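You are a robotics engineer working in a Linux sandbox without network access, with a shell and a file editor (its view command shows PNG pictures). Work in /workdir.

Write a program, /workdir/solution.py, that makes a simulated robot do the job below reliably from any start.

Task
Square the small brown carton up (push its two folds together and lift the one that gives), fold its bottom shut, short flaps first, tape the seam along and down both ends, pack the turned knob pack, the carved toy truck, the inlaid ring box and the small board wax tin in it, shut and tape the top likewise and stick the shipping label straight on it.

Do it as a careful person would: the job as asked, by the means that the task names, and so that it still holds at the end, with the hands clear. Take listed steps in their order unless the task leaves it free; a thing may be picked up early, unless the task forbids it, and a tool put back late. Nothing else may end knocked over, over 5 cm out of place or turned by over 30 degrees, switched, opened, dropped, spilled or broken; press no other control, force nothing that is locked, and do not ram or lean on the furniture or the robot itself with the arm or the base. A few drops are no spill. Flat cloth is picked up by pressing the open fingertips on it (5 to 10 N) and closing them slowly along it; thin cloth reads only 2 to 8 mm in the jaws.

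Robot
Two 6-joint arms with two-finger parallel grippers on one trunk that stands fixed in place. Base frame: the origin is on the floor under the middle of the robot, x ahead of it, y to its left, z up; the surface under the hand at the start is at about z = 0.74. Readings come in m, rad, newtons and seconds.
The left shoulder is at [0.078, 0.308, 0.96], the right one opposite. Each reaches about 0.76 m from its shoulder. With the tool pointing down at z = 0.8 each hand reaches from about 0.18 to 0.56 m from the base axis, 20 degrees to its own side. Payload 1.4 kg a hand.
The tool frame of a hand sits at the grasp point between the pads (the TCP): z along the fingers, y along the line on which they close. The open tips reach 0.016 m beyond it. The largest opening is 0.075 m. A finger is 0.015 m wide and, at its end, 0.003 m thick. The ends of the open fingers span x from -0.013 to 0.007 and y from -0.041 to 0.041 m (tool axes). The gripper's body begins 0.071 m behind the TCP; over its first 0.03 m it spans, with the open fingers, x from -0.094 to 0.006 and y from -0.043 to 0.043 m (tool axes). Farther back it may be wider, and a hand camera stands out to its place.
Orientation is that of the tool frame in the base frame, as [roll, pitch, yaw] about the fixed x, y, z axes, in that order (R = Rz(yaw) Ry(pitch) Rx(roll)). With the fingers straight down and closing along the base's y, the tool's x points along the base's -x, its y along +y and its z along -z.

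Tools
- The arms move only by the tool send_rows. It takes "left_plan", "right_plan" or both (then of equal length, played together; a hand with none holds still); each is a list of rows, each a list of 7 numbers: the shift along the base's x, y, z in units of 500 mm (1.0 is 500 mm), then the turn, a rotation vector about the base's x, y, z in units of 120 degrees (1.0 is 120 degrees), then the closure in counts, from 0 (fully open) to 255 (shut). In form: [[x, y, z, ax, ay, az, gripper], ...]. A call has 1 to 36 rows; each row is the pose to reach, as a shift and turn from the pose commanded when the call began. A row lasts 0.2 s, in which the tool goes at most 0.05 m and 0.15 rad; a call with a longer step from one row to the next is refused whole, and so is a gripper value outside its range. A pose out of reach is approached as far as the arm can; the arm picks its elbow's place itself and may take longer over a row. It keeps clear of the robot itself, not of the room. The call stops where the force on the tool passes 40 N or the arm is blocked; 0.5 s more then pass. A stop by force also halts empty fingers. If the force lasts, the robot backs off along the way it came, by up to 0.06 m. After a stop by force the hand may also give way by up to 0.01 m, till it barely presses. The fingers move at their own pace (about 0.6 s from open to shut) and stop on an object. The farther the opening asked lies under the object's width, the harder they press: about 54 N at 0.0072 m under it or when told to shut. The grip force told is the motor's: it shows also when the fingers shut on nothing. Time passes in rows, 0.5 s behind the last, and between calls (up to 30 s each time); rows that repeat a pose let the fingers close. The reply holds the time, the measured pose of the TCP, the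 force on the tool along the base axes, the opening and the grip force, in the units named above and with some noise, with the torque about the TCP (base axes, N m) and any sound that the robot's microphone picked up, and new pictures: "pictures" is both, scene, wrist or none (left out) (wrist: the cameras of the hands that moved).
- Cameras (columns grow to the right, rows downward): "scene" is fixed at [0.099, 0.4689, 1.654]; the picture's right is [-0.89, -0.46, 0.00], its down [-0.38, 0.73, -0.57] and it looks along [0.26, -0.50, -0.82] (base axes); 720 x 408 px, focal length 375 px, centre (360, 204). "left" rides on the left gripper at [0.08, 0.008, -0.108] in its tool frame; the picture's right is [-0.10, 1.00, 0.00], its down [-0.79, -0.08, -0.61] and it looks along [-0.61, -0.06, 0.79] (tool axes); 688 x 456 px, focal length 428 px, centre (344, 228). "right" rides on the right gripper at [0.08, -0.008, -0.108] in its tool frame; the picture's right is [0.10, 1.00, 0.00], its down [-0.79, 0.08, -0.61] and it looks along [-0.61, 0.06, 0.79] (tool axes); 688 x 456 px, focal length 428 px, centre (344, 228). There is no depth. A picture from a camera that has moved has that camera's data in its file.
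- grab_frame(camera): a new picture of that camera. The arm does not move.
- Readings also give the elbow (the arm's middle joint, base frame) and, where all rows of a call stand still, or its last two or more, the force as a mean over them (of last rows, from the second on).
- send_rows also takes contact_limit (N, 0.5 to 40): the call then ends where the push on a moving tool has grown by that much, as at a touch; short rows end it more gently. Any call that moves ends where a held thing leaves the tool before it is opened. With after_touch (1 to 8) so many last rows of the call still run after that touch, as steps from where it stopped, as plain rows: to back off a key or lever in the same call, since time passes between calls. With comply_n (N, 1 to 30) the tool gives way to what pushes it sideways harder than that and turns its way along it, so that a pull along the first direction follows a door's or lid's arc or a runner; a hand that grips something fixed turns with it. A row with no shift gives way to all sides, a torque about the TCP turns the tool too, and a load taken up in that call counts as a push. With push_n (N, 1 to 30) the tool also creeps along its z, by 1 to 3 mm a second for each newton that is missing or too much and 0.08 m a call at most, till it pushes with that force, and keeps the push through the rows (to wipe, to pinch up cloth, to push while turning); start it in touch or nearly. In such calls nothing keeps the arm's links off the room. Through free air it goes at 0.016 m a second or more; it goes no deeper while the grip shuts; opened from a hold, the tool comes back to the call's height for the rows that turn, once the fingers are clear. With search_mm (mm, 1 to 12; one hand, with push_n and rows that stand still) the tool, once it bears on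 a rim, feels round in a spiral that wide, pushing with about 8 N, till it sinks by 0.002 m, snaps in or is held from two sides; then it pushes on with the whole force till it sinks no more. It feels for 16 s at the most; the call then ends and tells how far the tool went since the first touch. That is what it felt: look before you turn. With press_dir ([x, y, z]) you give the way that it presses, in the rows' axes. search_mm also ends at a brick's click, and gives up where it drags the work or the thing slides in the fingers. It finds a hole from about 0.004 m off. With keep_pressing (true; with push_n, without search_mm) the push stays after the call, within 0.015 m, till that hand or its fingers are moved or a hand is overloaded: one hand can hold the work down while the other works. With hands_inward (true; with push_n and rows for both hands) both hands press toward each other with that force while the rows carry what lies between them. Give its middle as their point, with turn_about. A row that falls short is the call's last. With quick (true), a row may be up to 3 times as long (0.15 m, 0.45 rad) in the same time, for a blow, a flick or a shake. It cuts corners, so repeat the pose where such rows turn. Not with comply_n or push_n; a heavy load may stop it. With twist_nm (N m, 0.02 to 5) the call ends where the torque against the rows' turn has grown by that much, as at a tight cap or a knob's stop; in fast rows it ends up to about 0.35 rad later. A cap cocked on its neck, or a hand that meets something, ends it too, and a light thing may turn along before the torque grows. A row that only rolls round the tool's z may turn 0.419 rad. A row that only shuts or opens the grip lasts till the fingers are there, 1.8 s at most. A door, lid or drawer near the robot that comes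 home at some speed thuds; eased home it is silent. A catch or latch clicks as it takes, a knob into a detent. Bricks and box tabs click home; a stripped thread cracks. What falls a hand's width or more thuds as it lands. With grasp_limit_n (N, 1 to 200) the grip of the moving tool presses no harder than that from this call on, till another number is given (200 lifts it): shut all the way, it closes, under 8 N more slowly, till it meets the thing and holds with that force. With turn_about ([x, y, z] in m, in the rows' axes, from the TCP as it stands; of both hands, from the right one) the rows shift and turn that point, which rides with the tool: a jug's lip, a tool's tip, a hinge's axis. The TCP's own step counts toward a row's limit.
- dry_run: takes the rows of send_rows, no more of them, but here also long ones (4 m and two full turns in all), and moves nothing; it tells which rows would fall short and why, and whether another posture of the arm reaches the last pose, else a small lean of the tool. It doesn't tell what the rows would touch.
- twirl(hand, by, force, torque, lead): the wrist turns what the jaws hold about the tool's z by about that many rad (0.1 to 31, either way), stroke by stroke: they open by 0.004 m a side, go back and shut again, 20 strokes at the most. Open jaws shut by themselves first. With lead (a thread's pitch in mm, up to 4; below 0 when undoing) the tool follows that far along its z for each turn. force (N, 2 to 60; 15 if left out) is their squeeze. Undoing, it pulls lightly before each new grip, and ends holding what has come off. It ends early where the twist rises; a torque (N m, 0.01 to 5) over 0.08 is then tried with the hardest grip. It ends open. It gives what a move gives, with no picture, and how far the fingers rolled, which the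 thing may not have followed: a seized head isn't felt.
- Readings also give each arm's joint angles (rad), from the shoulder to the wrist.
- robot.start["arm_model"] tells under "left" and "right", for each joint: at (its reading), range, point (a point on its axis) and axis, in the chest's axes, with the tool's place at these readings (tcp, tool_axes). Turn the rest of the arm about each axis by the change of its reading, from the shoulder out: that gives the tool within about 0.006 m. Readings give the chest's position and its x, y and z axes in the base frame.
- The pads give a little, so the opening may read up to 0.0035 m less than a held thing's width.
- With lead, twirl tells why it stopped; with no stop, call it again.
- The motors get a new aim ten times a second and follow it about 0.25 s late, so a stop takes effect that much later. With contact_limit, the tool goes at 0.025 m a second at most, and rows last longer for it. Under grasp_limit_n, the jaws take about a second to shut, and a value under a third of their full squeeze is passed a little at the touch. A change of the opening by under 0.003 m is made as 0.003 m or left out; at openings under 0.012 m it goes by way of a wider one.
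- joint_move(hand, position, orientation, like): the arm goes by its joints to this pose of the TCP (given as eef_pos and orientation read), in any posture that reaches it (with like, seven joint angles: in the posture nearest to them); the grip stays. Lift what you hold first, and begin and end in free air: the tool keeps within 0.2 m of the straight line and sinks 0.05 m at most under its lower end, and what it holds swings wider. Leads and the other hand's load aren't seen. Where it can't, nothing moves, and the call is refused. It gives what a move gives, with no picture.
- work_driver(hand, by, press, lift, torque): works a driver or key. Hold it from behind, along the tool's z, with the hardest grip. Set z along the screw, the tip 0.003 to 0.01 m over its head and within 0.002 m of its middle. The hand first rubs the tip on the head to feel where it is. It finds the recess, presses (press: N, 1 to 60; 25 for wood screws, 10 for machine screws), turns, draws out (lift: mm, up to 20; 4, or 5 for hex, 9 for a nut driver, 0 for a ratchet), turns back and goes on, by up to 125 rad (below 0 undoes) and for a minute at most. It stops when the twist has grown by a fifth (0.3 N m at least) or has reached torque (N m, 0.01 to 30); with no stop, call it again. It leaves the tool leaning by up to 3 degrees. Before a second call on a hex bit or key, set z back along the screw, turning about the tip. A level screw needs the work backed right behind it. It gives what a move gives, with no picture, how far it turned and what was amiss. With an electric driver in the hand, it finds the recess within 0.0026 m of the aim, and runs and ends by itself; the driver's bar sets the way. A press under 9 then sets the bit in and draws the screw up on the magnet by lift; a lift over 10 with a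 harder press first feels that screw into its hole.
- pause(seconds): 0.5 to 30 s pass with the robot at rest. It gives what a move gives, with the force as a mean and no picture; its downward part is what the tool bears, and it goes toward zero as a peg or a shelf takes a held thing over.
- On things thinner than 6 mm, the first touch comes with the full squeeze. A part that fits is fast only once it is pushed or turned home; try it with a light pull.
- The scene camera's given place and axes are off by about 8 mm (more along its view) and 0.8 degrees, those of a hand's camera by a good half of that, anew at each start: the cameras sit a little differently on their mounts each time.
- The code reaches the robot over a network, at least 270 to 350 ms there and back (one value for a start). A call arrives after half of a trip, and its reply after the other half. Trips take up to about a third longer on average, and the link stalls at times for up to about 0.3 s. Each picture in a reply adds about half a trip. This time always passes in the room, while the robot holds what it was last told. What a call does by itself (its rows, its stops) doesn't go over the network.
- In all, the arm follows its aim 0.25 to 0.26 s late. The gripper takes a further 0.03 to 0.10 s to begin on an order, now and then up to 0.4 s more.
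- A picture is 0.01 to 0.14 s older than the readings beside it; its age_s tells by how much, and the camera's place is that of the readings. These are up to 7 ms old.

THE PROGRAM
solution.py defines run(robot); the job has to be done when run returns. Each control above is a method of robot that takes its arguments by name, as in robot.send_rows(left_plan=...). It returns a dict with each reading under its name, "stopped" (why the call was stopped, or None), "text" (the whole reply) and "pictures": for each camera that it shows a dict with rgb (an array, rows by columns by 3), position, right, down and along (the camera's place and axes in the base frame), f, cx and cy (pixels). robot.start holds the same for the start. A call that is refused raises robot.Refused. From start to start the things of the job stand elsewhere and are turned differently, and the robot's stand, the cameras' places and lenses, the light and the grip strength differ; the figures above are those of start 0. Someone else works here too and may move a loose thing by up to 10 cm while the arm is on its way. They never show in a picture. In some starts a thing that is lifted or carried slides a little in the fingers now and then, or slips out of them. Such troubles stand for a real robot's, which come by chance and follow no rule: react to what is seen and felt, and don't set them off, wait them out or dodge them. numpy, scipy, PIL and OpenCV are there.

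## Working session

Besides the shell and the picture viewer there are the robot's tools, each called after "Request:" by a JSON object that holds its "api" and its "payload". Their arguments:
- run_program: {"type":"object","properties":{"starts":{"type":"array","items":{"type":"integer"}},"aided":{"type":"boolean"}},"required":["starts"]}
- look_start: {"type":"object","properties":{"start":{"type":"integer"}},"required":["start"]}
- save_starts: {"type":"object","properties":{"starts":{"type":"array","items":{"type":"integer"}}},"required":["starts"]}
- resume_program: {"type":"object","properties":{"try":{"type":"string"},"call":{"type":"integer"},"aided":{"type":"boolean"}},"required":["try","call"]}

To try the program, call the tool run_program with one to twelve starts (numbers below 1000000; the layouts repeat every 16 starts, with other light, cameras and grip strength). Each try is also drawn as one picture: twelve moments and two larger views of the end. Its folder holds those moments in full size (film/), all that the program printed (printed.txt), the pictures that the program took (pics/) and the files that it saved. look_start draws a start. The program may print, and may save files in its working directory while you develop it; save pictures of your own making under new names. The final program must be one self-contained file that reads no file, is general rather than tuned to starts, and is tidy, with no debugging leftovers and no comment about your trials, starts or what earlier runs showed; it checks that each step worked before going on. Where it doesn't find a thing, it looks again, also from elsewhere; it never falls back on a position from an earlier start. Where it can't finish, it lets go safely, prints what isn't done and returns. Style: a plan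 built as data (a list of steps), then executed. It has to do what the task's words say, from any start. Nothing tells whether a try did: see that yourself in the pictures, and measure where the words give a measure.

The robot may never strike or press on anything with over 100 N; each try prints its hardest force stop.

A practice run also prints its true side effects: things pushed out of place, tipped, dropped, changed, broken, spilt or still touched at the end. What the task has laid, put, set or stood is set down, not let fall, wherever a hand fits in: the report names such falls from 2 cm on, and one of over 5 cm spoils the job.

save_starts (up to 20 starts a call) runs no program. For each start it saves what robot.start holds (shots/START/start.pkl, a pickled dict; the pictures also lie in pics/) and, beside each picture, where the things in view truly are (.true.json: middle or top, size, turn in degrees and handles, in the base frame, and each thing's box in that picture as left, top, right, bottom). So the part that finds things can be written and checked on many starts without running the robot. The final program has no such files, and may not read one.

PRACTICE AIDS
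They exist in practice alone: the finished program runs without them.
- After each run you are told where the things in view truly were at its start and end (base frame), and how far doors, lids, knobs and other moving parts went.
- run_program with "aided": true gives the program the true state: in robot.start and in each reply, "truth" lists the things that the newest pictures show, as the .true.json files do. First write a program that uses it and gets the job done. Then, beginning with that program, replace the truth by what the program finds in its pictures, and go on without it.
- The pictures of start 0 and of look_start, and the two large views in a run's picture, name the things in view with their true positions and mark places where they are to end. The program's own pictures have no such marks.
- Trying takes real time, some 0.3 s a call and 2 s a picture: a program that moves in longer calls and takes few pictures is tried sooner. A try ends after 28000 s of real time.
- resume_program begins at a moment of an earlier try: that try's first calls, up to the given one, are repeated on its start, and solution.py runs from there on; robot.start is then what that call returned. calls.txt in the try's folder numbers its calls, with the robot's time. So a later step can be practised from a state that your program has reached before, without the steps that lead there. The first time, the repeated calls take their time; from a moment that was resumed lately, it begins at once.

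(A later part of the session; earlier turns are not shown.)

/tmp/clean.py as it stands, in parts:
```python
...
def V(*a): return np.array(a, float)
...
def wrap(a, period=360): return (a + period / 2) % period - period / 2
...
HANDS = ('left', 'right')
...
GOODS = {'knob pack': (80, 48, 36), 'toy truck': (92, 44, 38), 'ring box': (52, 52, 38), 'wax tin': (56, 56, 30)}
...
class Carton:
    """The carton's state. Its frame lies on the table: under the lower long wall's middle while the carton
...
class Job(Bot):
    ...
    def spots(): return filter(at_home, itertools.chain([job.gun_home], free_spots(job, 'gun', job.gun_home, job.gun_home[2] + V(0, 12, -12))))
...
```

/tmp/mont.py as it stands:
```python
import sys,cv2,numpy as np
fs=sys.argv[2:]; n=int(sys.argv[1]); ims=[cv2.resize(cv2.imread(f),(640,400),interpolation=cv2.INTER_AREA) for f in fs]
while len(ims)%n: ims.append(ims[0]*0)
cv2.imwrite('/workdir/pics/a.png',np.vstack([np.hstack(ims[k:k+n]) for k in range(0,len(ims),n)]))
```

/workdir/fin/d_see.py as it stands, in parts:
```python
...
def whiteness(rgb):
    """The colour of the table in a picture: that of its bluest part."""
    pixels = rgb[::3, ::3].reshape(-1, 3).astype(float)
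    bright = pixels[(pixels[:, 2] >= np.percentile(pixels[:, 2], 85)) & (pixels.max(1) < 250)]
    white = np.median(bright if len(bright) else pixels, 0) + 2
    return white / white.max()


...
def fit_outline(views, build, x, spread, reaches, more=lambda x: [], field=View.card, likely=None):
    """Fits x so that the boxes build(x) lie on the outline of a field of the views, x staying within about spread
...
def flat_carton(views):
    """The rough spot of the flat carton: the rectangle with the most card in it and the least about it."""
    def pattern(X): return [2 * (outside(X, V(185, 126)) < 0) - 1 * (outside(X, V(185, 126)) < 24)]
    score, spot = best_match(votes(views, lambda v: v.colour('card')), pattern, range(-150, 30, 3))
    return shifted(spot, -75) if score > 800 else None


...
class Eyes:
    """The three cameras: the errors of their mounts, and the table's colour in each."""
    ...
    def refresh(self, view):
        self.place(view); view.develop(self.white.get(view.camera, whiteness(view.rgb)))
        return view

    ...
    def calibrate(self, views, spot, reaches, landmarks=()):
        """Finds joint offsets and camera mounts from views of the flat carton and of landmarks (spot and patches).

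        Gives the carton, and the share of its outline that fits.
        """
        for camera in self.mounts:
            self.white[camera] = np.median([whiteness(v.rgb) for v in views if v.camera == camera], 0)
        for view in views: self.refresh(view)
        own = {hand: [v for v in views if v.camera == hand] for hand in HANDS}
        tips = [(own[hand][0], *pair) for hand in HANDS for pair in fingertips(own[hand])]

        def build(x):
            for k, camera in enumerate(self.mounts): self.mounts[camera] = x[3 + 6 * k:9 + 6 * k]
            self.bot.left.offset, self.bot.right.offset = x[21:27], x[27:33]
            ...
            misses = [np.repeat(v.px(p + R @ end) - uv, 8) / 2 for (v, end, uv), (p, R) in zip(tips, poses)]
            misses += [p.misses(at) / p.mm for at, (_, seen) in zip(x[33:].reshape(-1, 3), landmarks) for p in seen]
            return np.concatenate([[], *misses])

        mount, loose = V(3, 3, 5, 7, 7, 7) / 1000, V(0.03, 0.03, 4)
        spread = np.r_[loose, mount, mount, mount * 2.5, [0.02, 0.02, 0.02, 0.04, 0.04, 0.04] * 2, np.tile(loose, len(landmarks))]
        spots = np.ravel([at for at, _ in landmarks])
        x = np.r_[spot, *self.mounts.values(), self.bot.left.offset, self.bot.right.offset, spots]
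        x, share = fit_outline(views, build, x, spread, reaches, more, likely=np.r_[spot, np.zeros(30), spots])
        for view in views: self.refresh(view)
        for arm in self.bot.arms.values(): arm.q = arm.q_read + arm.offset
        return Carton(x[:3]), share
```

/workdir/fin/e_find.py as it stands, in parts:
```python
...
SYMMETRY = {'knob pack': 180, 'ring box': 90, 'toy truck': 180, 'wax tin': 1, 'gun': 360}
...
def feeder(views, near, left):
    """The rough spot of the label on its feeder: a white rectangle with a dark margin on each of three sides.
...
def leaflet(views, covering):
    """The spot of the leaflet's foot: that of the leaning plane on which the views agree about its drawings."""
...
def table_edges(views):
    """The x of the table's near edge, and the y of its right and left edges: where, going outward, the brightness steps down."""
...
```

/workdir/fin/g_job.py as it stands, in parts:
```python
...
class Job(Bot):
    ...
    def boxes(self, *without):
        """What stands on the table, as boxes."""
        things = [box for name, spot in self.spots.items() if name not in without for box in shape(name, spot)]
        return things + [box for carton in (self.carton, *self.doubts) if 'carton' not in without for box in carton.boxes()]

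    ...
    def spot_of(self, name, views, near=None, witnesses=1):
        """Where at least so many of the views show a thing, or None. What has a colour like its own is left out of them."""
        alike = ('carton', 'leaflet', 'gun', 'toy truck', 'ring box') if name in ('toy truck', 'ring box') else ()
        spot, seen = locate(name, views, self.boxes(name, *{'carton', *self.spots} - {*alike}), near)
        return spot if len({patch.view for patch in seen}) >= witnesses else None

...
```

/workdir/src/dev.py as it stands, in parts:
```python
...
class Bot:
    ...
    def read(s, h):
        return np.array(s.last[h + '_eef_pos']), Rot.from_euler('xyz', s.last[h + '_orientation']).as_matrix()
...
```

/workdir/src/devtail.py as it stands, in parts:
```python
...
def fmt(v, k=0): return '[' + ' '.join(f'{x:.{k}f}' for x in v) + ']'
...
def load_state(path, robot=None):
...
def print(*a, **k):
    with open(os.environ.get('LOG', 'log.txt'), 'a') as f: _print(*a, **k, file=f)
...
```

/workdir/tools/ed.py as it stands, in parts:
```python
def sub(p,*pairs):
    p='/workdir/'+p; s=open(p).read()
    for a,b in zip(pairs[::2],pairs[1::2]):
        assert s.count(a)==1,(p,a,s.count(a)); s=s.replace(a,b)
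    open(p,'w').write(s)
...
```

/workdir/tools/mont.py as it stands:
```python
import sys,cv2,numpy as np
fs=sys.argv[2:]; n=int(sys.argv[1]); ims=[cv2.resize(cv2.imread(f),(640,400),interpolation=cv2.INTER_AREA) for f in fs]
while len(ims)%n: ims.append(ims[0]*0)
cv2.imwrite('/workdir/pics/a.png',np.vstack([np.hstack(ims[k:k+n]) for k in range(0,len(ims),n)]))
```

```bash
cd /workdir && cat > /tmp/c3.py <<'E'
import sys; sys.path.insert(0,'/workdir'); exec(open('/workdir/tools/L.py').read())
for f in sorted(glob.glob('runs/10[012]_*/s1.pkl')):
    j=load_state(f); o=f[5:-7]
    for c in ('left','right','scene'):
        vs=[v for v in j.views if v.camera==c]
        o+=f" {c[0]} {fmt(j.eyes.white[c],2)} p85 {np.median([np.percentile(v.rgb[::3,::3,2],88) for v in vs]):.0f}"
    print(o)
E
python3 /tmp/c3.py
```

```text
100_start45 l [1.00 0.98 0.93] p85 172 r [1.00 0.98 0.94] p85 188 s [1.00 0.99 0.94] p85 174
100_start47 l [1.00 0.94 0.86] p85 132 r [1.00 0.96 0.88] p85 141 s [1.00 0.95 0.86] p85 187
100_start49 l [1.00 0.98 0.95] p85 177 r [1.00 0.97 0.94] p85 174 s [1.00 0.94 0.90] p85 190
100_start50 l [1.00 0.93 0.85] p85 189 r [1.00 0.95 0.88] p85 216 s [1.00 0.96 0.89] p85 193
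100_start51 l [1.00 0.98 0.95] p85 169 r [1.00 1.00 0.98] p85 206 s [1.00 0.94 0.88] p85 186
100_start52 l [1.00 0.95 0.86] p85 178 r [1.00 0.92 0.80] p85 179 s [1.00 0.95 0.86] p85 189
100_start53 l [0.99 1.00 0.96] p85 202 r [0.97 1.00 0.98] p85 206 s [1.00 0.97 0.94] p85 180
100_start54 l [1.00 0.99 0.92] p85 180 r [1.00 0.96 0.88] p85 181 s [1.00 0.95 0.86] p85 153
100_start55 l [0.98 1.00 1.00] p85 192 r [1.00 0.93 0.87] p85 160 s [1.00 1.00 0.97] p85 163
100_start56 l [1.00 0.93 0.84] p85 175 r [1.00 0.94 0.86] p85 186 s [1.00 0.94 0.87] p85 152
100_start57 l [1.00 0.99 0.95] p85 212 r [1.00 0.94 0.89] p85 204 s [1.00 0.96 0.90] p85 224
100_start59 l [1.00 0.96 0.91] p85 209 r [0.99 1.00 0.97] p85 190 s [1.00 1.00 0.94] p85 201
101_start58 l [1.00 0.99 0.91] p85 201 r [1.00 0.96 0.90] p85 182 s [1.00 0.94 0.84] p85 189
101_start60 l [1.00 0.96 0.89] p85 202 r [1.00 0.94 0.87] p85 175 s [1.00 0.94 0.86] p85 171
101_start61 l [1.00 0.97 0.89] p85 170 r [1.00 0.95 0.86] p85 167 s [1.00 0.97 0.90] p85 205
101_start62 l [1.00 0.96 0.92] p85 176 r [1.00 0.93 0.88] p85 164 s [1.00 0.96 0.91] p85 159
101_start64 l [1.00 1.00 0.94] p85 197 r [1.00 0.96 0.87] p85 153 s [1.00 0.99 0.92] p85 176
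101_start65 l [1.00 0.95 0.87] p85 197 r [1.00 0.93 0.85] p85 158 s [1.00 0.91 0.81] p85 176
101_start67 l [1.00 0.95 0.84] p85 132 r [1.00 0.92 0.79] p85 168 s [1.00 0.92 0.80] p85 158
101_start69 l [1.00 0.96 0.92] p85 206 r [1.00 0.99 0.98] p85 192 s [0.99 1.00 1.00] p85 218
101_start70 l [1.00 0.96 0.94] p85 183 r [1.00 0.96 0.93] p85 169 s [0.97 0.99 1.00] p85 209
101_start71 l [1.00 1.00 0.98] p85 189 r [1.00 1.00 0.96] p85 206 s [0.99 1.00 1.00] p85 225
101_start72 l [1.00 0.97 0.90] p85 162 r [1.00 0.92 0.84] p85 169 s [1.00 0.96 0.87] p85 170
101_start75 l [1.00 0.97 0.92] p85 182 r [1.00 0.97 0.93] p85 202 s [1.00 0.97 0.93] p85 215
102_start63 l [1.00 0.96 0.93] p85 181 r [1.00 1.00 1.00] p85 188 s [1.00 0.97 0.95] p85 219
102_start66 l [1.00 0.98 0.93] p85 185 r [1.00 0.87 0.63] p85 255 s [1.00 0.99 0.94] p85 170
102_start73 l [1.00 0.98 0.91] p85 179 r [1.00 1.00 0.93] p85 206 s [1.00 0.98 0.91] p85 173
102_start74 l [1.00 0.97 0.90] p85 199 r [1.00 0.96 0.91] p85 222 s [1.00 0.96 0.90] p85 219
102_start76 l [1.00 0.97 0.92] p85 168 r [0.98 1.00 0.98] p85 197 s [1.00 0.96 0.91] p85 190
102_start77 l [0.99 1.00 0.99] p85 210 r [1.00 0.99 0.95] p85 204 s [0.99 1.00 0.97] p85 214
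102_start78 l [1.00 0.92 0.84] p85 162 r [1.00 0.96 0.89] p85 187 s [1.00 0.97 0.89] p85 163
102_start81 l [0.99 1.00 0.98] p85 181 r [1.00 0.97 0.93] p85 169 s [1.00 0.98 0.94] p85 181
102_start83 l [1.00 0.94 0.81] p85 137 r [1.00 0.94 0.83] p85 166 s [1.00 0.96 0.86] p85 158
102_start88 l [1.00 0.98 0.90] p85 141 r [1.00 0.96 0.88] p85 165 s [1.00 0.98 0.90] p85 195
102_start91 l [1.00 0.95 0.85] p85 151 r [1.00 0.97 0.91] p85 204 s [0.99 1.00 0.96] p85 156
```

```bash
cd /workdir && cat tools/ed.py && python3 - <<'E'
exec(open('/workdir/tools/ed.py').read())
sub('fin/d_see.py',"""    bright = pixels[(pixels[:, 2] >= np.percentile(pixels[:, 2], 85)) & (pixels.max(1) < 250)]
    white = np.median(bright if len(bright) else pixels, 0) + 2
""","""    white = np.median(pixels[pixels[:, 2] >= np.percentile(pixels[:, 2], 85)], 0) + 2
""","""        Gives the carton, and the share of its outline that fits.
        \"\"\"
        for camera""","""        Gives the carton, and the share of its outline that fits in the views of the hand for which it fits worse.
        \"\"\"
        for camera""","""        x, share = fit_outline(views, build, x, spread, reaches, more, likely=np.r_[spot, np.zeros(30), spots])
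""","""        x, _ = fit_outline(views, build, x, spread, reaches, more, likely=np.r_[spot, np.zeros(30), spots])
""","""        return Carton(x[:3]), share
""","""        return Carton(x[:3]), min(fit_outline(own[hand], lambda x: Carton(x).boxes(), x[:3], loose, reaches[-1:])[1] for hand in HANDS)
""")
E
grep -n "calibrate(" fin/*.py
cat > /tmp/c4.py <<'E'
import sys; sys.path.insert(0,'/workdir'); exec(open('/workdir/tools/L.py').read())
N={'knob pack':'turned knob pack','toy truck':'carved toy truck','ring box':'inlaid ring box','wax tin':'small board wax tin','gun':'red tape gun','feeder':'shipping label'}
for arg in sys.argv[1:]:
    run,cam,level=arg.split(':'); j=load_state(f'runs/{run}/s1.pkl'); vs=j.views; old=dict(j.spots); oc=j.carton.spot; oo={h:a.offset.copy() for h,a in j.arms.items()}
    for c in cam.split('+'):
        if c=='-': continue
        g=float(level)/np.median([np.percentile(v.rgb[::3,::3,2],88) for v in vs if v.camera==c])
        for v in vs:
            if v.camera==c: v.rgb=np.clip(v.rgb*g,0,255).astype('uint8')
    j.eyes=Eyes(j)
    for a in j.arms.values(): a.offset=np.zeros(6)
    for v in vs: j.eyes.refresh(v)
    spot=flat_carton(vs[:4]); print(arg,'rough',spot if spot is None else fmt((spot-oc)*V(1000,1000,1)),end=' ')
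    j.carton,share=j.eyes.calibrate(vs[:19],oc+V(.005,.005,1) if spot is None else spot,(50,45,30,18,10,6))
    print(f'{share:.2f}',fmt((j.carton.spot-oc)*V(1000,1000,1)),*[fmt(np.degrees(a.offset-oo[h]),1) for h,a in j.arms.items()])
    n0=j.near; j.near,j.sides=table_edges(vs); j.spots={}; o=f'   near {j.near-n0:.3f}'
    for name in ('feeder','leaflet','gun',*GOODS):
        s=feeder(vs,j.near,j.sides[1]) if name=='feeder' else leaflet(vs,j.boxes()) if name=='leaflet' else j.spot_of(name,vs,None,2)
        if s is None: o+=f' {name[:4]} NONE'; continue
        j.spots[name]=s; d=s-old[name]; d[2]=wrap(d[2],SYMMETRY.get(name,360)); o+=f' {name[:4]}'+fmt(d*V(1000,1000,1))
    print(o,flush=True)
E
(python3 /tmp/c4.py 102_start66:-:0 102_start91:left:290 102_start74:left:290 102_start63:scene:290 > /tmp/o1 &  python3 /tmp/c4.py 102_start76:left:290 102_start88:left:290 102_start77:right:290 102_start83:-:0 > /tmp/o2; wait; cat /tmp/o1 /tmp/o2)
```

```text
def sub(p,*pairs):
    p='/workdir/'+p; s=open(p).read()
    for a,b in zip(pairs[::2],pairs[1::2]):
        assert s.count(a)==1,(p,a,s.count(a)); s=s.replace(a,b)
    open(p,'w').write(s)
def cut(p,start,end,new):
    p='/workdir/'+p; s=open(p).read(); i=s.index(start); j=s.index(end,i) if end else len(s)
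    open(p,'w').write(s[:i]+new+s[j:])
fin/d_see.py:235:    def calibrate(self, views, spot, reaches, landmarks=()):
fin/g_job.py:197:    job.carton, share = job.eyes.calibrate(views, spot, (50, 45, 30, 18, 10, 6))
102_start66:-:0 rough [-20 24 -1] 0.90 [18 17 2] [-1.9 -0.3 0.2 0.2 0.0 -0.0] [0.8 -0.1 0.5 -3.3 0.8 -1.2]
   near 0.016 feed[6 19 0] leaf[17 -65 5] gun[29 14 9] knob[3 13 3] toy [8 16 2] ring[13 15 4] wax [11 12 0]
102_start91:left:290 rough [-21 -27 1] 0.77 [-0 1 0] [0.1 0.1 -0.0 -0.1 0.1 0.1] [0.2 -0.0 0.0 -0.0 -0.0 0.0]
   near 0.000 feed[-9 -3 7] leaf[0 -10 0] gun[1 1 0] knob NONE toy [3 0 -3] ring[1 1 3] wax [2 -0 0]
102_start74:left:290 rough [20 23 0] 0.83 [-0 1 0] [-0.0 -0.0 -0.0 0.1 0.0 -0.1] [0.1 0.0 -0.0 0.0 -0.0 -0.0]
   near 0.000 feed[-5 2 1] leaf[0 5 0] gun[0 1 0] knob[-1 1 -0] toy [-1 1 0] ring[-1 -0 1] wax [-1 1 -0]
102_start63:scene:290 rough [6 14 2] 0.91 [0 0 -0] [0.0 -0.0 -0.0 0.0 0.0 -0.0] [-0.0 -0.0 0.0 -0.0 -0.0 0.0]
   near 0.000 feed[-7 1 -3] leaf[0 0 0] gun[-0 -0 -0] knob[0 1 -0] toy [-0 -0 -1] ring[1 1 0] wax [-0 -0 -0]
102_start76:left:290 rough [18 -13 0] 0.86 [-0 -0 0] [0.1 -0.0 -0.1 0.1 0.0 0.3] [0.0 0.0 0.0 -0.0 -0.0 -0.0]
   near 0.000 feed[2 -2 2] leaf[-1 10 0] gun[0 0 -0] knob[1 6 -0] toy  NONE ring[2 -2 0] wax [-1 -0 -0]
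102_start88:left:290 rough [27 -9 -1] 0.80 [0 0 -0] [-0.0 -0.0 -0.1 0.1 -0.0 -0.0] [0.0 -0.0 0.0 0.0 0.0 0.0]
   near 0.000 feed[-5 -4 2] leaf[0 -5 0] gun[0 0 -0] knob[2 -1 -1] toy [1 -1 -1] ring[0 -3 -2] wax [0 1 0]
102_start77:right:290 rough [21 8 0] 0.89 [0 -1 -0] [-0.0 0.5 -0.5 0.1 -0.1 0.1] [-0.1 -0.0 0.0 -0.0 0.0 -0.0]
   near 0.000 feed[-6 -1 1] leaf[-0 5 0] gun[-0 -1 -0] knob[-2 -3 -2] toy [1 -1 -2] ring[0 -2 1] wax [-0 -1 0]
102_start83:-:0 rough [2 -6 -0] 0.78 [-0 1 0] [-0.3 -1.0 0.6 0.2 -0.2 0.0] [0.3 -0.0 0.0 -0.0 0.0 -0.0]
   near 0.000 feed[-6 6 4] leaf[0 0 0] gun[3 1 0] knob[0 0 -2] toy [-1 2 0] ring[-0 -2 -0] wax [-2 1 0]
```

```bash
cd /workdir && sed -n 296,330p runs/102_start81/log.txt | cut -c1-200; echo; sed -n 290,335p runs/102_start73/log.txt | cut -c1-200; cat fin/h_carry.py
```

```text
12 pack the wax tin #514 cpu8 real1505 m298 lW=88 rt=-2 c[463 -109 792]-42/90
  ShortFolding 36 38 19 -1 -12 19 -1 -11 -107 13 | 0.5
  [-3 -4] [0.3 0.0] [-1 2];  [14 14] [0.8 0.9] [-0 3] 14 14;  [28 37] [0.8 0.5] [0 -2] 26 34;a0/6  [43 60] [0.7 0.4] [-2 -6] 40 55;a2/8  [57 76] [0.7 0.6] [-4 -8] 52 68;  [70 90] [0.7 0.8] [-7 -11] 64
13 fold the short top flaps #546 cpu5 real1599 m298 
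  LongFolding -2 52 35 22 -81 38 -0 -51 | 0.0
  [-5 -4] [-0.1 -0.5] [7 -0] 92 87;  [18 13] [0.7 0.9] [-3 2] 13 14 92 87;  [41 29] [0.5 0.2] [-1 0] 27 33 92 88;  [61 44] [0.7 0.4] [-5 -1] 40 51 92 88;  [71 59] [0.8 0.4] [-6 -3] 52 62 92 89;  [80 7
14 fold the long top flaps #569 cpu3 real1674 m298 
#574 r[304 -401 71] F[-1 -0 1] g55 bt=43 ft=45 lt=92 lW=88 rt=88 c[466 -111 792]-42/90
#575 r[301 -400 52] F[-0 -0 0] g55 
#576 r[305 -401 53] F[-1 -0 1] g55 
#577 r[307 -394 28] F[0 0 -0] g55 
#578 r[308 -394 27] F[-0 0 -0] g22 
#579 r[307 -391 81] F[0 -0 -0] g22 
  Taping 83 40.50 -62 28 -38 52 -40 30 -47 | 0.6
#581 l[-61 1 171] F[0 0 -0] 
#582 l[-63 0 167] F[0 0 0] 
  #583 NOTE stopped in row 36 (right hand): the held thing left the tool; the commanded pose is now th []
  #584 realigned left
  #585 realigned right
  TROUBLE #585 tape: the right hand was stopped on its way
#586 l[-75 -0 236] F[0 0 -1] r[305 -221 573] F[-1 -1 -0] 
  see #597 [408 -167 -41] 0.72 n5 sk90 [45 84 50 84] err[-7 -4 2]1
  TROUBLE #616 tape: the gun is not to be seen
#617 l[-485 329 301] F[-0 -0 2] r[5 -229 243] F[-0 -0 0] 
  see #628 [409 -170 -42] 0.75 n5 sk90 [46 84 48 84] err[-3 -6 2]0
  TROUBLE #645 tape: the gun is not to be seen
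#646 l[-493 323 300] F[-0 -0 1] r[-4 -208 247] F[0 0 0] 
  see #657 [406 -167 -41] 0.64 n5 sk90 [46 84 48 84] err[-8 -5 2]1
  TROUBLE #676 tape: the gun is not to be seen
#677 l[-485 331 304] F[-0 -0 2] r[256 -417 251] F[-1 -0 1] 
  see #688 [407 -167 -41] 0.74 n5 sk90 [46 84 48 84] err[-8 -4 2]1
  TROUBLE #707 tape: the gun is not to be seen
#708 l[-481 335 307] F[0 0 1] r[134 -488 228] F[0 -0 0] 
  see #720 [409 -169 -41] 0.69 n5 sk90 [45 84 48 84] err[-5 -5 2]1
FAILED 15 tape the top #720: the gun is not to be seen

#566 l[-65 -4 125] F[-0 1 2] g40 
#567 l[-31 52 100] F[-0 0 -15] 
#568 r[-99 -9 108] F[-0 0 -4] g22  heard: rip, snap
#569 r[-135 -1 82] F[1 1 0] g22 
#570 r[-117 -4 86] F[5 1 -0] g22 l[-33 50 100] F[-3 1 -16]  heard: rip
#571 r[-118 -1 51] F[5 -1 0] g22  heard: rip
#572 r[-123 2 51] F[6 1 -2] g22  heard: snap
#573 r[-146 -1 47] F[1 1 -1] g22 l[-32 51 100] F[-0 0 -16] 
#574 l[-28 54 153] F[1 -0 -0] bt=90 ft=90 lt=90 lW=88 rt=90 c[468 -71 792]-42/90
#576 r[-146 -0 160] F[1 1 -1] g22 
#579 r[265 -393 41] F[-1 0 -1] g22 
#580 r[265 -390 19] F[-0 0 -1] g22 
#581 r[263 -388 16] F[-1 -0 0] g22 
#582 r[264 -390 27] F[-0 0 -0] g22 
#583 r[264 -390 26] F[-0 -0 0] g55 
#584 r[261 -395 87] F[-0 -1 2] g55 
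  see #593 [413 -123 -40] 0.81 n5 sk90 [90 84 90 84] err[-8 1 2]2
  tape [0.15 0.22 0.41 0.70 0.70] bt=90 ft=90 lt=90 lW=88 rt=90 c[468 -71 792]-42/90
  TROUBLE #593 tape: the tape does not lie as it should
#594 l[-110 94 351] F[-0 -0 0] r[-68 -125 321] F[0 0 0] 
  see #605 [414 -123 -41] 0.76 n5 sk90 [90 84 90 84] err[-7 2 2]1
#618 r[273 -401 71] F[0 0 -0] g55 
#619 r[272 -400 51] F[0 0 -0] g55 
#620 r[273 -398 51] F[0 -0 0] g55 
#621 r[272 -392 26] F[-0 0 0] g55 
#622 r[273 -391 26] F[-0 -0 0] g22 
#623 r[276 -390 81] F[-0 -0 0] g22 
  Taping 83 40.04 -62 28 -23 52 -45 29 -60 | 0.1
#625 l[-60 0 171] F[-0 -0 -0] 
#626 l[-62 1 170] F[0 -0 -0] 
  #627 NOTE stopped in row 36 (right hand): the held thing left the tool; the commanded pose is now th []
  #628 realigned left
  #629 realigned right
  TROUBLE #629 tape: the right hand was stopped on its way
#630 l[-73 1 233] F[-0 0 1] r[263 -77 433] F[-0 -0 0] 
  see #641 [416 -122 -40] 0.78 n5 sk90 [90 84 90 84] err[-7 4 2]2
  TROUBLE #660 tape: the gun is not to be seen
#661 l[-458 300 305] F[-0 -0 1] r[78 -276 220] F[-0 -0 0] 
  see #672 [415 -125 -40] 0.63 n5 sk90 [90 84 90 84] err[-6 1 2]2
  TROUBLE #692 tape: the gun is not to be seen
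#693 l[-459 296 302] F[0 0 1] r[322 -444 280] F[-1 -0 1] 
  see #704 [414 -124 -40] 0.69 n5 sk90 [90 84 90 84] err[-7 1 2]2
  TROUBLE #721 tape: the gun is not to be seen
#722 l[-457 300 306] F[-0 -0 1] r[14 -244 212] F[0 -0 -0] 
  see #733 [415 -123 -40] 0.82 n5 sk90 [90 84 90 84] err[-7 3 2]2
FAILED 15 tape the top #733: the gun is not to be seen

# ---------------------------------------------------------------- carrying things

TAKEN_AT = {'knob pack': V(0, 0, 29), 'toy truck': V(0, 0, 31), 'ring box': V(0, 0, 29), 'wax tin': V(0, 0, 25), 'gun': V(-75, -18, 25)}
JAWS = {'knob pack': 48, 'toy truck': 28, 'ring box': 52, 'wax tin': 56, 'gun': 23}     # a thing's width between the pads, mm
GENTLE_SQUEEZE = 20     # N
HOPELESS = 14           # an awkwardness at which a move is not tried
WEIGHT = {'gun': (V(30, -5, 25), 4), **{name: (V(0, 0, 18), 1) for name in GOODS}}      # where its weight acts, and that weight


def grips(name, tilts, point=None):
    """The tool's places on a thing, at these tilts and from each side that the thing can be taken from."""
    point, sides = TAKEN_AT[name] if point is None else point, range(0, 360, np.clip(SYMMETRY[name], 30, 180))
    return [Frame(Rz(az * (name in GOODS)) @ point / 1000, tool(az, tilt)) for az in sides for tilt in tilts]


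def grasp(spot, grip, gap=None, up=0):
    """The waypoint at which the hand has the grip on a thing at spot."""
    at = on_table(*spot)
    return Way(at(*grip.origin * 1000) + UP * up / 1000, at.R @ grip.R, gap, pt=ZERO)


def wide(name): return min(JAWS[name] + 32, 75)
def eyeing(way): return way.but(p=way.p + UP * 0.03 + way.R @ V(0.04, 0, -0.07))


def awkwardness(room, hand, name, spot, grip):
    """How much stands against a hand taking a thing from spot, or leaving it there, with this grip."""
    way = grasp(spot, grip, wide(name))
    if way.solve(hand)[1] < 0: return 50
    points = way.p + hand_points(way.gap / 1000) @ way.R.T
    strain = [s for w in (way, way.back(50), eyeing(way)) for s in room.strain({hand: w}, shape(name, spot)[::2] * (name == 'gun'))]
    missed = sum(hand == other and norm(way.p - w.p) < 0.02 and norm(way.R - w.R) < 0.4 for other, w in room.missed)
    return norm(strain + [room.keeps(points[:len(FINGER)], 10), room.keeps(points[len(FINGER):], 28) / 2]) + 0.5 * (1 + way.R[2, 2]) + 3 * missed


def pick(job, name, choose):
    """Takes a thing up from the table. choose() gives the awkwardness, the hand, the grip and whatever goes with them."""
    sought = False
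    for _ in range(7):
        cost, *choice = choose()
        if cost > HOPELESS:
            if job.find(name) > 0.01: continue
            raise Trouble(f'there is no way to move the {name}')
        hand, grip = choice[:2]; arm = job.arms[hand]
        job.rest(OTHER[hand])
        job.go(hand, eyeing(grasp(job.spots[name], grip, 75)))
        spot = job.spot_of(name, [job.eyes.look(hand)], job.spots[name])
        sought = spot is None and not sought
        if sought: job.find(name)
        if sought or spot is not None and job.note(name, spot) > 0.02: continue
        way = grasp(job.spots[name], grip, wide(name))
        job.move({hand: way.back(45)}, hold=1); job.settle(hand)
        if job.move({hand: [way.back(k) for k in (34, 23, 13, 8, 4, 0)]}, hold=1) and norm(arm.pose(ZERO)[0] - way.p) < 0.012:
            job.move({hand: way.but(gap=0)}, hold=5, grasp_limit_n=FULL_SQUEEZE if name == 'gun' else GENTLE_SQUEEZE)
        if arm.opening == 0 and (abs(arm.gap - JAWS[name]) < 7 if name == 'gun' else arm.gap > 20):
            arm.load = grip.local(WEIGHT[name][0] / 1000) / 1000, WEIGHT[name][1]
            arm.held = grip.local(GUN_SKIN / 1000 if name == 'gun' else skin(shape(name, ZERO)) - UP * TABLE) / 1000
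            job.holding[hand] = name, grip, job.spots[name]
            if job.withdraw({hand: way.but(gap=0).back(0, 55)}, hold=1) and arm.holds(): return choice
        else:
            job.missed.append((hand, way))
        arm.release()
        job.move({hand: Way(gap=75)}, hold=2); job.withdraw({hand: way.but(gap=75).back(30, 45)})
    raise Trouble(f'the {name} cannot be picked up')


def lost(job, name, hand):
    """Whether a thing has slipped out of the hand. It is then taken to lie below that hand."""
    if job.arms[hand].holds(): return False
    job.arms[hand].release()
    job.spots[name] = V(*job.arms[hand].pose(ZERO)[0][:2], 0)
    return True


def bring(job, name, hand, way):
    """Takes the hand that holds a thing to a waypoint. False where the thing slipped out on the way."""
    try:
        job.go(hand, way, job.boxes(name), turn=0.1)
    except Trouble:
        if job.arms[hand].holds(): raise
    return not lost(job, name, hand)


def put(job, name, hand, grip, spot):
    """Sets the thing in a hand down at spot. False where it slipped out on the way."""
    if not bring(job, name, hand, grasp(spot, grip, up=45)): return False
    job.move({hand: grasp(spot, grip, up=12)}, step=15, hold=1); job.settle(hand)
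    if lost(job, name, hand): return False
    job.arms[hand].release()
    job.move({hand: grasp(spot, grip, up=-1)}, step=5, hold=1)
    job.move({hand: grasp(spot, grip, wide(name))}, hold=3)
    job.withdraw({hand: grasp(spot, grip).back(30, 35)})
    job.spots[name] = V(*spot)
    return True


def set_down(job, hand):
    """Sets the thing in a hand down where it was taken from."""
    name, grip, spot = job.holding[hand]
    if not put(job, name, hand, grip, spot): job.find(name)


def carry(job, name, choose):
    """Moves a thing. choose() gives the awkwardness, the hand, the grip and the spot to take it to."""
    for _ in range(4):
        if put(job, name, *pick(job, name, choose)): return
        job.find(name)
    raise Trouble(f'the {name} keeps slipping')


def free_spots(job, name, about, yaws, points=np.zeros((0, 3))):
    """Spots on the table where a thing stands clear of the others and of the points: nearest to about first, tight ones last."""
    others, (right, left), tight = job.boxes(name), job.sides, []
    places = itertools.product(np.arange(job.near + 0.035, 0.64, 0.02), np.arange(right + 0.04, left - 0.035, 0.02))
    for (x, y), yaw in itertools.product(sorted(places, key=lambda place: norm(place - about[:2]))[:400], yaws):
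        own = shape(name, (x, y, yaw)); edges = skin(own[:1])
        if max(job.near - edges[:, 0].min(), right - edges[:, 1].min(), edges[:, 1].max() - left) > -0.005: continue
        clear = distance(skin(own), others).min()
        if clear > 0.012 and distance(points, own).min(initial=1) > 0.028:
            if clear > 0.025: yield V(x, y, yaw)
            else: tight.append(V(x, y, yaw))
    yield from tight


def best_move(job, name, spots, further=lambda spot: 0):
    """The least awkwardness, and its hand, grip and spot, for moving a thing to one of the spots; earlier ones are preferred.

    further(spot) is the awkwardness of what is to be done with the thing from there.
    """
    room, best = job.room(name), (40,)
    hands, tilts = (['right'], range(-50, 51, 10)) if name == 'gun' else (HANDS, range(-30, 41, 10))
    takes = sorted(((awkwardness(room, hand, name, job.spots[name], grip), hand, grip) for hand in hands for grip in grips(name, tilts)), key=lambda t: t[0])
    for k, spot in enumerate(spots):
        if k * 0.004 + takes[0][0] > best[0] - 0.3: break
        place, move = k * 0.004 + 3 * math.exp((job.near - spot[0]) / 0.03), (best[0],)
        for cost, hand, grip in takes:
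            if place + cost < min(move[0], HOPELESS):
                move = min(move, (place + cost + awkwardness(room, hand, name, spot, grip), hand, grip, spot), key=lambda m: m[0])
        if move[1:]: best = min(best, (move[0] + further(spot), *move[1:]), key=lambda m: m[0])
    job.log_choice(name, best)
    return best


def taking_later(job, name):
    """A function of a spot: how awkward it will be to take one of the goods from there when the carton stands ready for it."""
    room = job.room('carton', 'gun', *GOODS)
    room.boxes += Carton(job.layout.standing, False, 90, lower=[90] * 4).boxes()
    return lambda spot: min(awkwardness(room, hand, name, spot, grip) for hand in HANDS for grip in grips(name, (0, 20, 40)))


def clear_away(job, points, names):
    """Moves those of the named things away that stand among the points, or that could not be taken from their spots later."""
    for name in sorted(set(names) & set(job.spots), key=lambda name: -job.spots[name][1]):
        spot = job.spots[name]
        if name == 'gun': about, yaws, later = spot - V(0, 0.05, 0), (40, 20, 0, -20), lambda spot: 0
        else: about, yaws, later = spot + V(0, 0.05, 0), (*spot[2] + V(0, 45, -45, 90, -90), 0, 90), taking_later(job, name)
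        def choose(): return best_move(job, name, free_spots(job, name, about, yaws, points), later)

        if distance(points, shape(name, spot)).min() < 0.02 or (later(spot) > 8 and choose()[0] < 6):
            carry(job, name, choose)
            job.rest()


def move_gun(job, yaw, spots, further=lambda spot: 0):
    """Carries the gun to one of spots(), which are turned to about yaw. Where one grip will not do, it stops half way."""
    def direct(): return best_move(job, 'gun', spots(), further)
    def half_way():
        turn = job.spots['gun'][2] + wrap(yaw - job.spots['gun'][2]) / 2
        return best_move(job, 'gun', free_spots(job, 'gun', V(0.42, -0.5), turn + V(0, 25, -25)))

    if direct()[0] > 8 and half_way()[0] < direct()[0] - 4: carry(job, 'gun', half_way)
    carry(job, 'gun', direct)


def lay_gun_ready(job):
    """Turns the gun on the table so that the right hand can take the grip for taping."""
    def regrip(spot): return awkwardness(job.room('gun'), 'right', 'gun', spot, GUN_GRIP)
    if regrip(job.spots['gun']) > 1.5:
        points = Sweep(*job.layout.to_come(job.carton)).points
        move_gun(job, 50, lambda: free_spots(job, 'gun', V(0.38, -0.56), (50, 35, 65), points), regrip)


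def return_gun(job):
    """Puts the gun back where it lay at first."""
    def at_home(spot): return norm(spot[:2] - job.gun_home[:2]) < 0.03 and abs(wrap(spot[2] - job.gun_home[2])) < 17
    def spots(): return filter(at_home, itertools.chain([job.gun_home], free_spots(job, 'gun', job.gun_home, job.gun_home[2] + V(0, 12, -12))))
    for _ in range(3):
        job.find('gun')
        if at_home(job.spots['gun']): return
        move_gun(job, job.gun_home[2], spots)
    raise Trouble('the gun is not back in its place')
```

```bash
cd /workdir && ls runs/102_start81/film runs/102_start73/film; python3 tools/mont.py 2 runs/102_start81/film/11_* runs/102_start73/film/11_* runs/102_start81/film/09_* runs/102_start73/film/09_*
```

```text
runs/102_start73/film:
00_0s.png
01_81s.png
02_213s.png
03_396s.png
04_668s.png
05_802s.png
06_950s.png
07_1198s.png
08_1483s.png
09_1636s.png
10_1787s.png
11_1851s.png

runs/102_start81/film:
00_0s.png
01_93s.png
02_196s.png
03_384s.png
04_562s.png
05_840s.png
06_934s.png
07_1198s.png
08_1377s.png
09_1619s.png
10_1755s.png
11_1847s.png
```

View /workdir/pics/a.png

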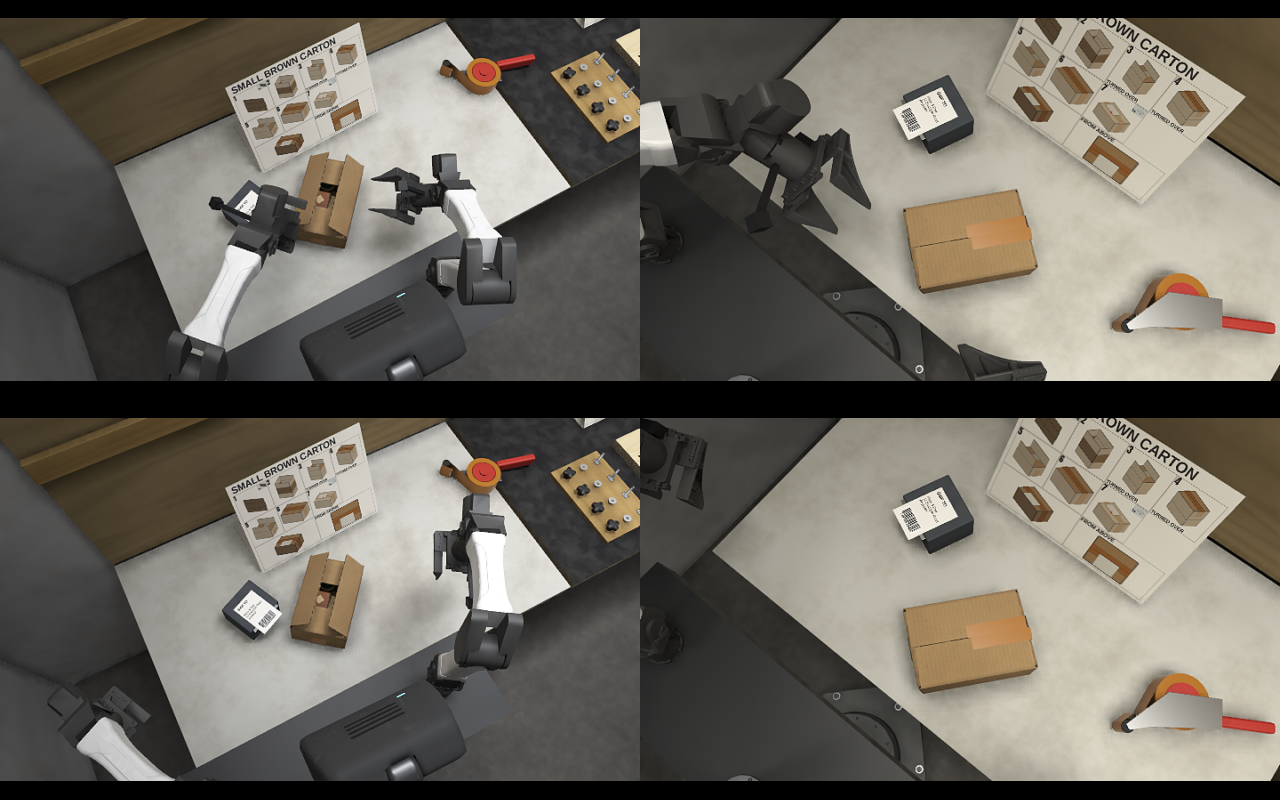

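```bash
cd /workdir && cat fin/j_seal.py; sed -n '/^class Taping/,/^class Tipping/p' fin/f_holds.py; cat fin/z_plan.py
```

```text
# ---------------------------------------------------------------- shutting and taping an end

SHEARS = (0, 0.7, 1.4, 2.1, -1.5, -2.3, -3.1, -3.9, 0, 0.7, -0.7)       # N


def press_in(job, hold, hands):
    """Pushes the flaps in by stages, each with the force that the last one took. Gives the greatest angles that they reached.

    While the flaps pass the rim, a shear pulls the carton square so that they fit between its walls. Where one catches
    on a wall, more shear is tried, and then less. The hands lean apart as far as they must.
    """
    shears = list(np.clip(0.27 * (90 - job.carton.skew), 0, 1.8) * (hold.DEEP > 90) + V(*SHEARS))
    efforts, lifts, history, spare = np.ones(len(hands)), np.zeros(len(hands)), [np.full(len(hands), -90)] * 4, 0.005
    for _ in range(34):
        angles, felt, sunk = np.transpose([hold.felt(hand, job.arms[hand]) for hand in hands])
        job.log_fold(angles, felt, sunk)
        if np.ptp(angles) > 60 or any((sunk > 15) & (angles < 45)): break
        history.append(angles)
        if all((angles > hold.DEEP + hold.PAST - 4) | (angles > hold.ENOUGH) & (angles < history[-3] + 3)): break
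        if 70 < angles.min() < min(100, history[-2].min() + 2.5): shears.pop(0)
        if not shears or 100 < angles.min() < history[-5].min() + 2: break
        if angles.mean() > 12: efforts = np.clip(0.3 * efforts + 0.7 * felt, 0.8, 1.7)
        lifts = np.clip(lifts + 0.7 * sunk, 0, 12)
        goals = np.minimum(np.maximum(angles, 0) + 13, min(max(angles.min(), 0) + 28, hold.DEEP + hold.PAST))
        for hold.away in range(0, 15, 2):
            ways = {hand: hold.push(hand, goal, effort, 0, shears[0] * (50 < angles.min() < 100), lift)
                    for hand, goal, effort, lift in zip(hands, goals, efforts, lifts)}
            if job.spare(ways) > spare: break
        job.log_away(hold.away, job.spare(ways))
        if not job.move(ways, step=5): spare += 0.006
    return np.clip(np.max(history, 0), 0, hold.DEEP)


def fold_pair(job, kind):
    """Pushes two facing flaps well past where they are to stay, and holds them there while their creases set."""
    def angle(hand): return job.carton.upper[kind.FLAPS[hand]]
    def standing(): return [hand for hand in HANDS if angle(hand) < 0.7 * kind.REST]
    def start(hand, out): return hold.push(hand, max(angle(hand) - 25, 0), 0, out)

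    hold, hands = job.hold(kind), standing() or HANDS
    job.gather({hand: start(hand, 24).back(0, 30) if hand in hands else hold.brace(hand, 0).back(0, 60) for hand in HANDS})
    for hand in {*HANDS} - {*hands}: job.move({hand: [hold.brace(hand, 0.3), hold.brace(hand, 1)]}, step=8, hold=2)
    job.move({hand: [start(hand, 24), start(hand, 5)] for hand in hands}, step=15)
    reached = dict(zip(hands, press_in(job, hold, hands)))
    job.call('pause', seconds=CREASE_SETS)
    job.move({hand: [hold.push(hand, reached[hand] * share) for share in (0.8, 0.65, 0.47)] for hand in hands}, step=15)
    job.withdraw({hand: arm.goal().back(0, 60) for hand, arm in job.arms.items()})
    for hand in hands: job.carton = job.carton.with_flaps(kind.FLAPS[hand], max(angle(hand), kind.REST * min(reached[hand] / kind.ENOUGH, 1)))
    job.see_carton()
    return min(map(angle, HANDS)) > 0.9 * kind.REST if kind.DEEP > 90 else min(reached.values()) > kind.ENOUGH and not standing()


def fold_short(job):
    bring_back(job)
    if not fold_pair(job, ShortFolding): raise Trouble('a short flap does not stay folded')


def fold_long(job):
    """Folds the long flaps. They wedge on a short flap that has sprung up too far, which is then folded again."""
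    bring_back(job)
    if fold_pair(job, LongFolding): return
    if job.carton.upper[::2].max() < 25: fold_short(job)
    raise Trouble('a long flap does not stay folded')


def up_and_over(job, hold):
    """Rolls the gun up the near wall, and on till it is felt to have gone over the edge."""
    end, push = hold.END, V(-5.5, 0, 0)
    job.play({'right': [hold.roller(end, hold.LOW), hold.roller(end, hold.LOW, push)],
              'left': [hold.shut(0, 40, V(0, 0, -16)), hold.shut(0, 40, V(3, 0, -16))]}, step=8, hold=3)
    job.play({'right': hold.roller(end, 34, push)}, step=6)
    wall = hold.miss(job.right)[0]
    if abs(wall + hold.GIVE) > 16: raise Trouble('the roller does not meet the wall where it should')
    hold.off = V(wall + hold.GIVE, 0, 0)
    for down in range(26, -20, -5):
        job.play({'right': hold.roller(end, down, 0.8 * push)}, step=5)
        if hold.miss(job.right)[0] < -hold.GIVE - 5: break
    else:
        raise Trouble('the roller does not get over the edge')
    job.play({'right': [hold.roller(end - 16, 0, V(-2, 0, -1)), hold.roller(end - 20, 0, V(-0.5, 0, -6))],
              'left': hold.shut(0, 40, V(0, 0, -16))}, step=4, hold=1)


def over_and_down(job, hold):
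    """Lets the roller over the far edge, rolls it down that wall and tips the gun till its blade cuts the tape."""
    end, push = -hold.END, V(5.5, 0, 0)
    hold.off = hold.off + UP * (hold.miss(job.right)[2] + hold.GIVE - 2)
    job.play({'right': [hold.roller(end + 8, 1, -3 * UP), hold.roller(end - 10, 8), hold.roller(end - 10, 31)]}, step=6)
    job.play({'right': hold.roller(end, 31, push), 'left': hold.steady(0, V(-3, 0, -16))}, hold=3)
    if hold.miss(job.right)[0] > 25: raise Trouble('the roller does not meet the wall where it should')
    job.heard = ''
    job.play({'right': hold.roller(end, hold.LOW, push)}, step=5)
    for tipped in hold.CUT + V(0, 6, 12):
        job.play({'right': hold.roller(end, hold.LOW, push, tipped)}, turn=0.04, hold=1)
        if 'snap' in job.heard: break
    job.play({'right': [hold.roller(end, hold.LOW, ZERO, hold.CUT), hold.roller(end - 22, hold.LOW, ZERO, hold.CUT)],
              'left': hold.steady(0, V(0, 0, -16))}, step=8)


def lay_tape(job):
    """Tapes the seam in one stroke. Tells whether the tape was heard to pay out all along it without tearing."""
    hold, press = job.hold(Taping), -6 * UP
    job.go('left', hold.shut(62, 75)); job.settle('left')
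    job.travel('right', hold.roller(hold.END + 25, hold.LOW), job.boxes('gun'), turn=0.08); job.settle('right')
    job.play({'left': hold.shut(30, 75, -3 * UP)}, step=10)
    job.move({'left': [hold.shut(10, 60, -7 * UP), hold.shut(0, 40, -9 * UP)]}, step=3, hold=1)
    job.play({'left': [hold.shut(0, 40, -force * UP) for force in (10, 11, 12, 13, 14)]}, hold=2)
    up_and_over(job, hold)
    job.heard = ''
    job.play({'right': hold.roller(hold.PAUSE, 0, press)}, step=7)
    job.carton = job.carton.but(upper=[90] * 4)
    job.withdraw({'left': hold.shut(25, 40)})
    job.play({'left': [hold.steady(30), hold.steady(3), hold.steady(0, -16 * UP)]}, step=10, hold=1)
    job.play({'right': [hold.roller(x, 0, press) for x in (0, -55, -103)]}, step=8)
    laid = job.heard.count('rip') >= 3 and 'snap' not in job.heard
    over_and_down(job, hold)
    job.withdraw({'left': hold.steady(50)})
    job.rest('left', boxes=job.boxes('gun'))
    job.withdraw({'right': hold.roller(-hold.END - 22, -45, ZERO, hold.CUT)})
    if not laid: job.carton = hold.carton
    return laid


def tape_seen(job):
    """Whether the flaps are seen to stay shut, with tape all along their seam."""
    views = job.see_carton()
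    at, top = job.carton.frame, job.carton.rim + BOARD
    contrasts = V(*[tape_contrast(views, at(x, 0, top), at.along(0, 1)) for x in range(-90, 91, 45)])
    job.log_tape(contrasts, views)
    return job.carton.upper.min() > 80 and (contrasts < 0.15).sum() < 2


def tape(job):
    if job.carton.upper[::2].min() < 0.7 * LongFolding.REST: fold_long(job)
    lay_gun_ready(job)
    pick(job, 'gun', lambda: (0, 'right', GUN_GRIP))
    laid = lay_tape(job)
    set_down(job, 'right')
    if not (tape_seen(job) and laid): raise Trouble('the tape does not lie as it should')
class Taping(Hold):
    """The right hand rolls the gun up the carton's +x wall, along the seam and down the other wall, and tips it to cut.
    The left hand first keeps the long flaps shut, and then steadies the carton from beside the tape."""
    CHOICES = dict(rise=(80, 4), fall=(40, 1), shut_x=(-55, 12), shut_tilt=(24, 5), steady_x=(-10, 25), steady_y=(50, 5),
                   steady_az=(-40, 25), steady_tilt=(25, 5), steady_roll=(-40, 40))
    LOW, END, PAUSE = 66, LENGTH / 2 + BOARD + 10, 52       # the roller: how far down the walls, x at the walls, x while the left hand shifts
    CUT, GIVE = 20, 7       # the tipping that brings the blade to the wall; how far gun and fingers give under the roller's push, mm
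    ROLLER_AT, off = GUN_GRIP.local(ROLLER / 1000) / 1000, ZERO     # off: by how much the roller has been felt to stand off, mm

    def roller(self, x, down, force=ZERO, tipped=0):
        """The roller at x, down mm below where it rolls on the top. The gun leans up from the seam less and less."""
        at, lean = self.carton.frame, np.interp(x, (-115, self.PAUSE), (self.fall, self.rise)) + tipped
        p = at(*self.off + V(x, 0, self.carton.rim + BOARD + 10 - down))
        return Way(p, at.R @ Ry(lean) @ Rx(90) @ GUN_GRIP.R, 0, at.R @ force, self.ROLLER_AT)

    def miss(self, arm):
        """How far an arm's roller stands from its goal, along the carton's axes."""
        return (arm.pose(self.ROLLER_AT)[0] - arm.goal(self.ROLLER_AT).p) @ self.carton.frame.R * 1000

    def shut(self, up, gap, force=ZERO):
        at = self.carton.frame
        return Way(at(self.shut_x, 0, self.carton.rim + BOARD + up), at.R @ tool(0, self.shut_tilt), gap, at.R @ force)

    def steady(self, up, force=ZERO):
        at = self.carton.frame
        return Way(at(self.steady_x, self.steady_y, self.carton.rim + BOARD + up),
                   at.R @ tool(self.steady_az, self.steady_tilt, self.steady_roll), 0, at.R @ force)

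    def gun(self, way):
        R = way.R @ GUN_GRIP.R.T
        return Frame(way.p - R @ ROLLER / 1000, R)

    def strains(self, room):
        shut, steady, push = self.shut(0, 40, V(3, 0, -16)), self.steady(0, V(-3, 0, -16)), V(5.5, 0, 0)
        strain = room.strain({'left': self.shut(50, 75)})
        midway = self.roller(self.PAUSE, 0, -5 * UP)
        for left, right in ((shut, self.roller(self.END + 20, self.LOW)), (shut, self.roller(self.END, 0, -push)), (self.shut(25, 40), midway),
                            (self.steady(30), midway), (steady, self.roller(-30, 0, -6 * UP)), (steady, self.roller(-self.END, 0, push)),
                            (steady, self.roller(-self.END, self.LOW, push)), (steady, self.roller(-self.END - 12, 30)),
                            (steady, self.roller(-self.END - 22, self.LOW, ZERO, self.CUT))):
            gun = self.gun(right); points = gun.origin + GUN_SKIN @ gun.R.T / 1000
            strain += room.strain({'left': left, 'right': right}) + [room.keeps(points, 15), lack(distance(points, [SHELF]), 0.02, 0.005)]
            strain.append(lack(distance(left.p + (hand_points(left.gap / 1000) - TIP) @ left.R.T, gun_boxes(gun)), 0.012, 0.004))
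        return strain


class Tipping(Hold):

# ---------------------------------------------------------------- the plan

def sealing(end):
    return [(f'fold the short {end} flaps', fold_short),
            (f'fold the long {end} flaps', fold_long),
            (f'tape the {end}', tape)]


PLAN = [('look the table over', survey),
        ('choose where to work', arrange),
        ('square the carton up', square),
        ('stand it bottom up', stand_up),
        *sealing('bottom'),
        ('lay it on its side', lay_down),
        ('stand it on its bottom', stand_up),
        *[(f'pack the {name}', pack, name) for name in GOODS],
        *sealing('top'),
        ('make way to the label', make_way_to_label),
        ('stick the label on', label),
        ('press the label down', press_label),
        ('put the tape gun back', return_gun),
        ('take the hands clear', Job.rest)]
TRIES = 5


def let_go(job):
    """Draws both hands back from the work, and sets down what they hold."""
    for hand, arm in job.arms.items():
        arm.relax()
        if 1 < arm.gap < 10: job.move({hand: Way(gap=30)}, hold=2)
    job.withdraw({hand: arm.goal().back(0 if arm.holds() else 25, 45) for hand, arm in job.arms.items()}, step=10)
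    for hand, arm in job.arms.items():
        if arm.holds(): set_down(job, hand)
    if job.layout: job.rest()


def succeeds(job, step, *args):
    try:
        step(job, *args)
    except (Trouble, job.robot.Refused) as trouble:
        job.trouble = str(trouble)
        job.log_text(f'TROUBLE #{job.n} {step.__name__}: {trouble}')
        return False
    return True


def work(job, step, *args):
    """Does a step of the plan. After trouble it lets go, looks at the carton afresh and tries again."""
    for _ in range(TRIES):
        if not job.doubts and succeeds(job, step, *args): return True
        succeeds(job, let_go)
        if job.layout: succeeds(job, Job.see_carton)
    return False


def run(robot):
    job = Job(robot)
    for k, (what, *step) in enumerate(PLAN):
        if not work(job, *step):
            print(f'Could not {what}: {job.trouble}. Not done:', '; '.join(later for later, *_ in PLAN[k:]))
            return
    print('The carton is packed, taped and labelled.')
```

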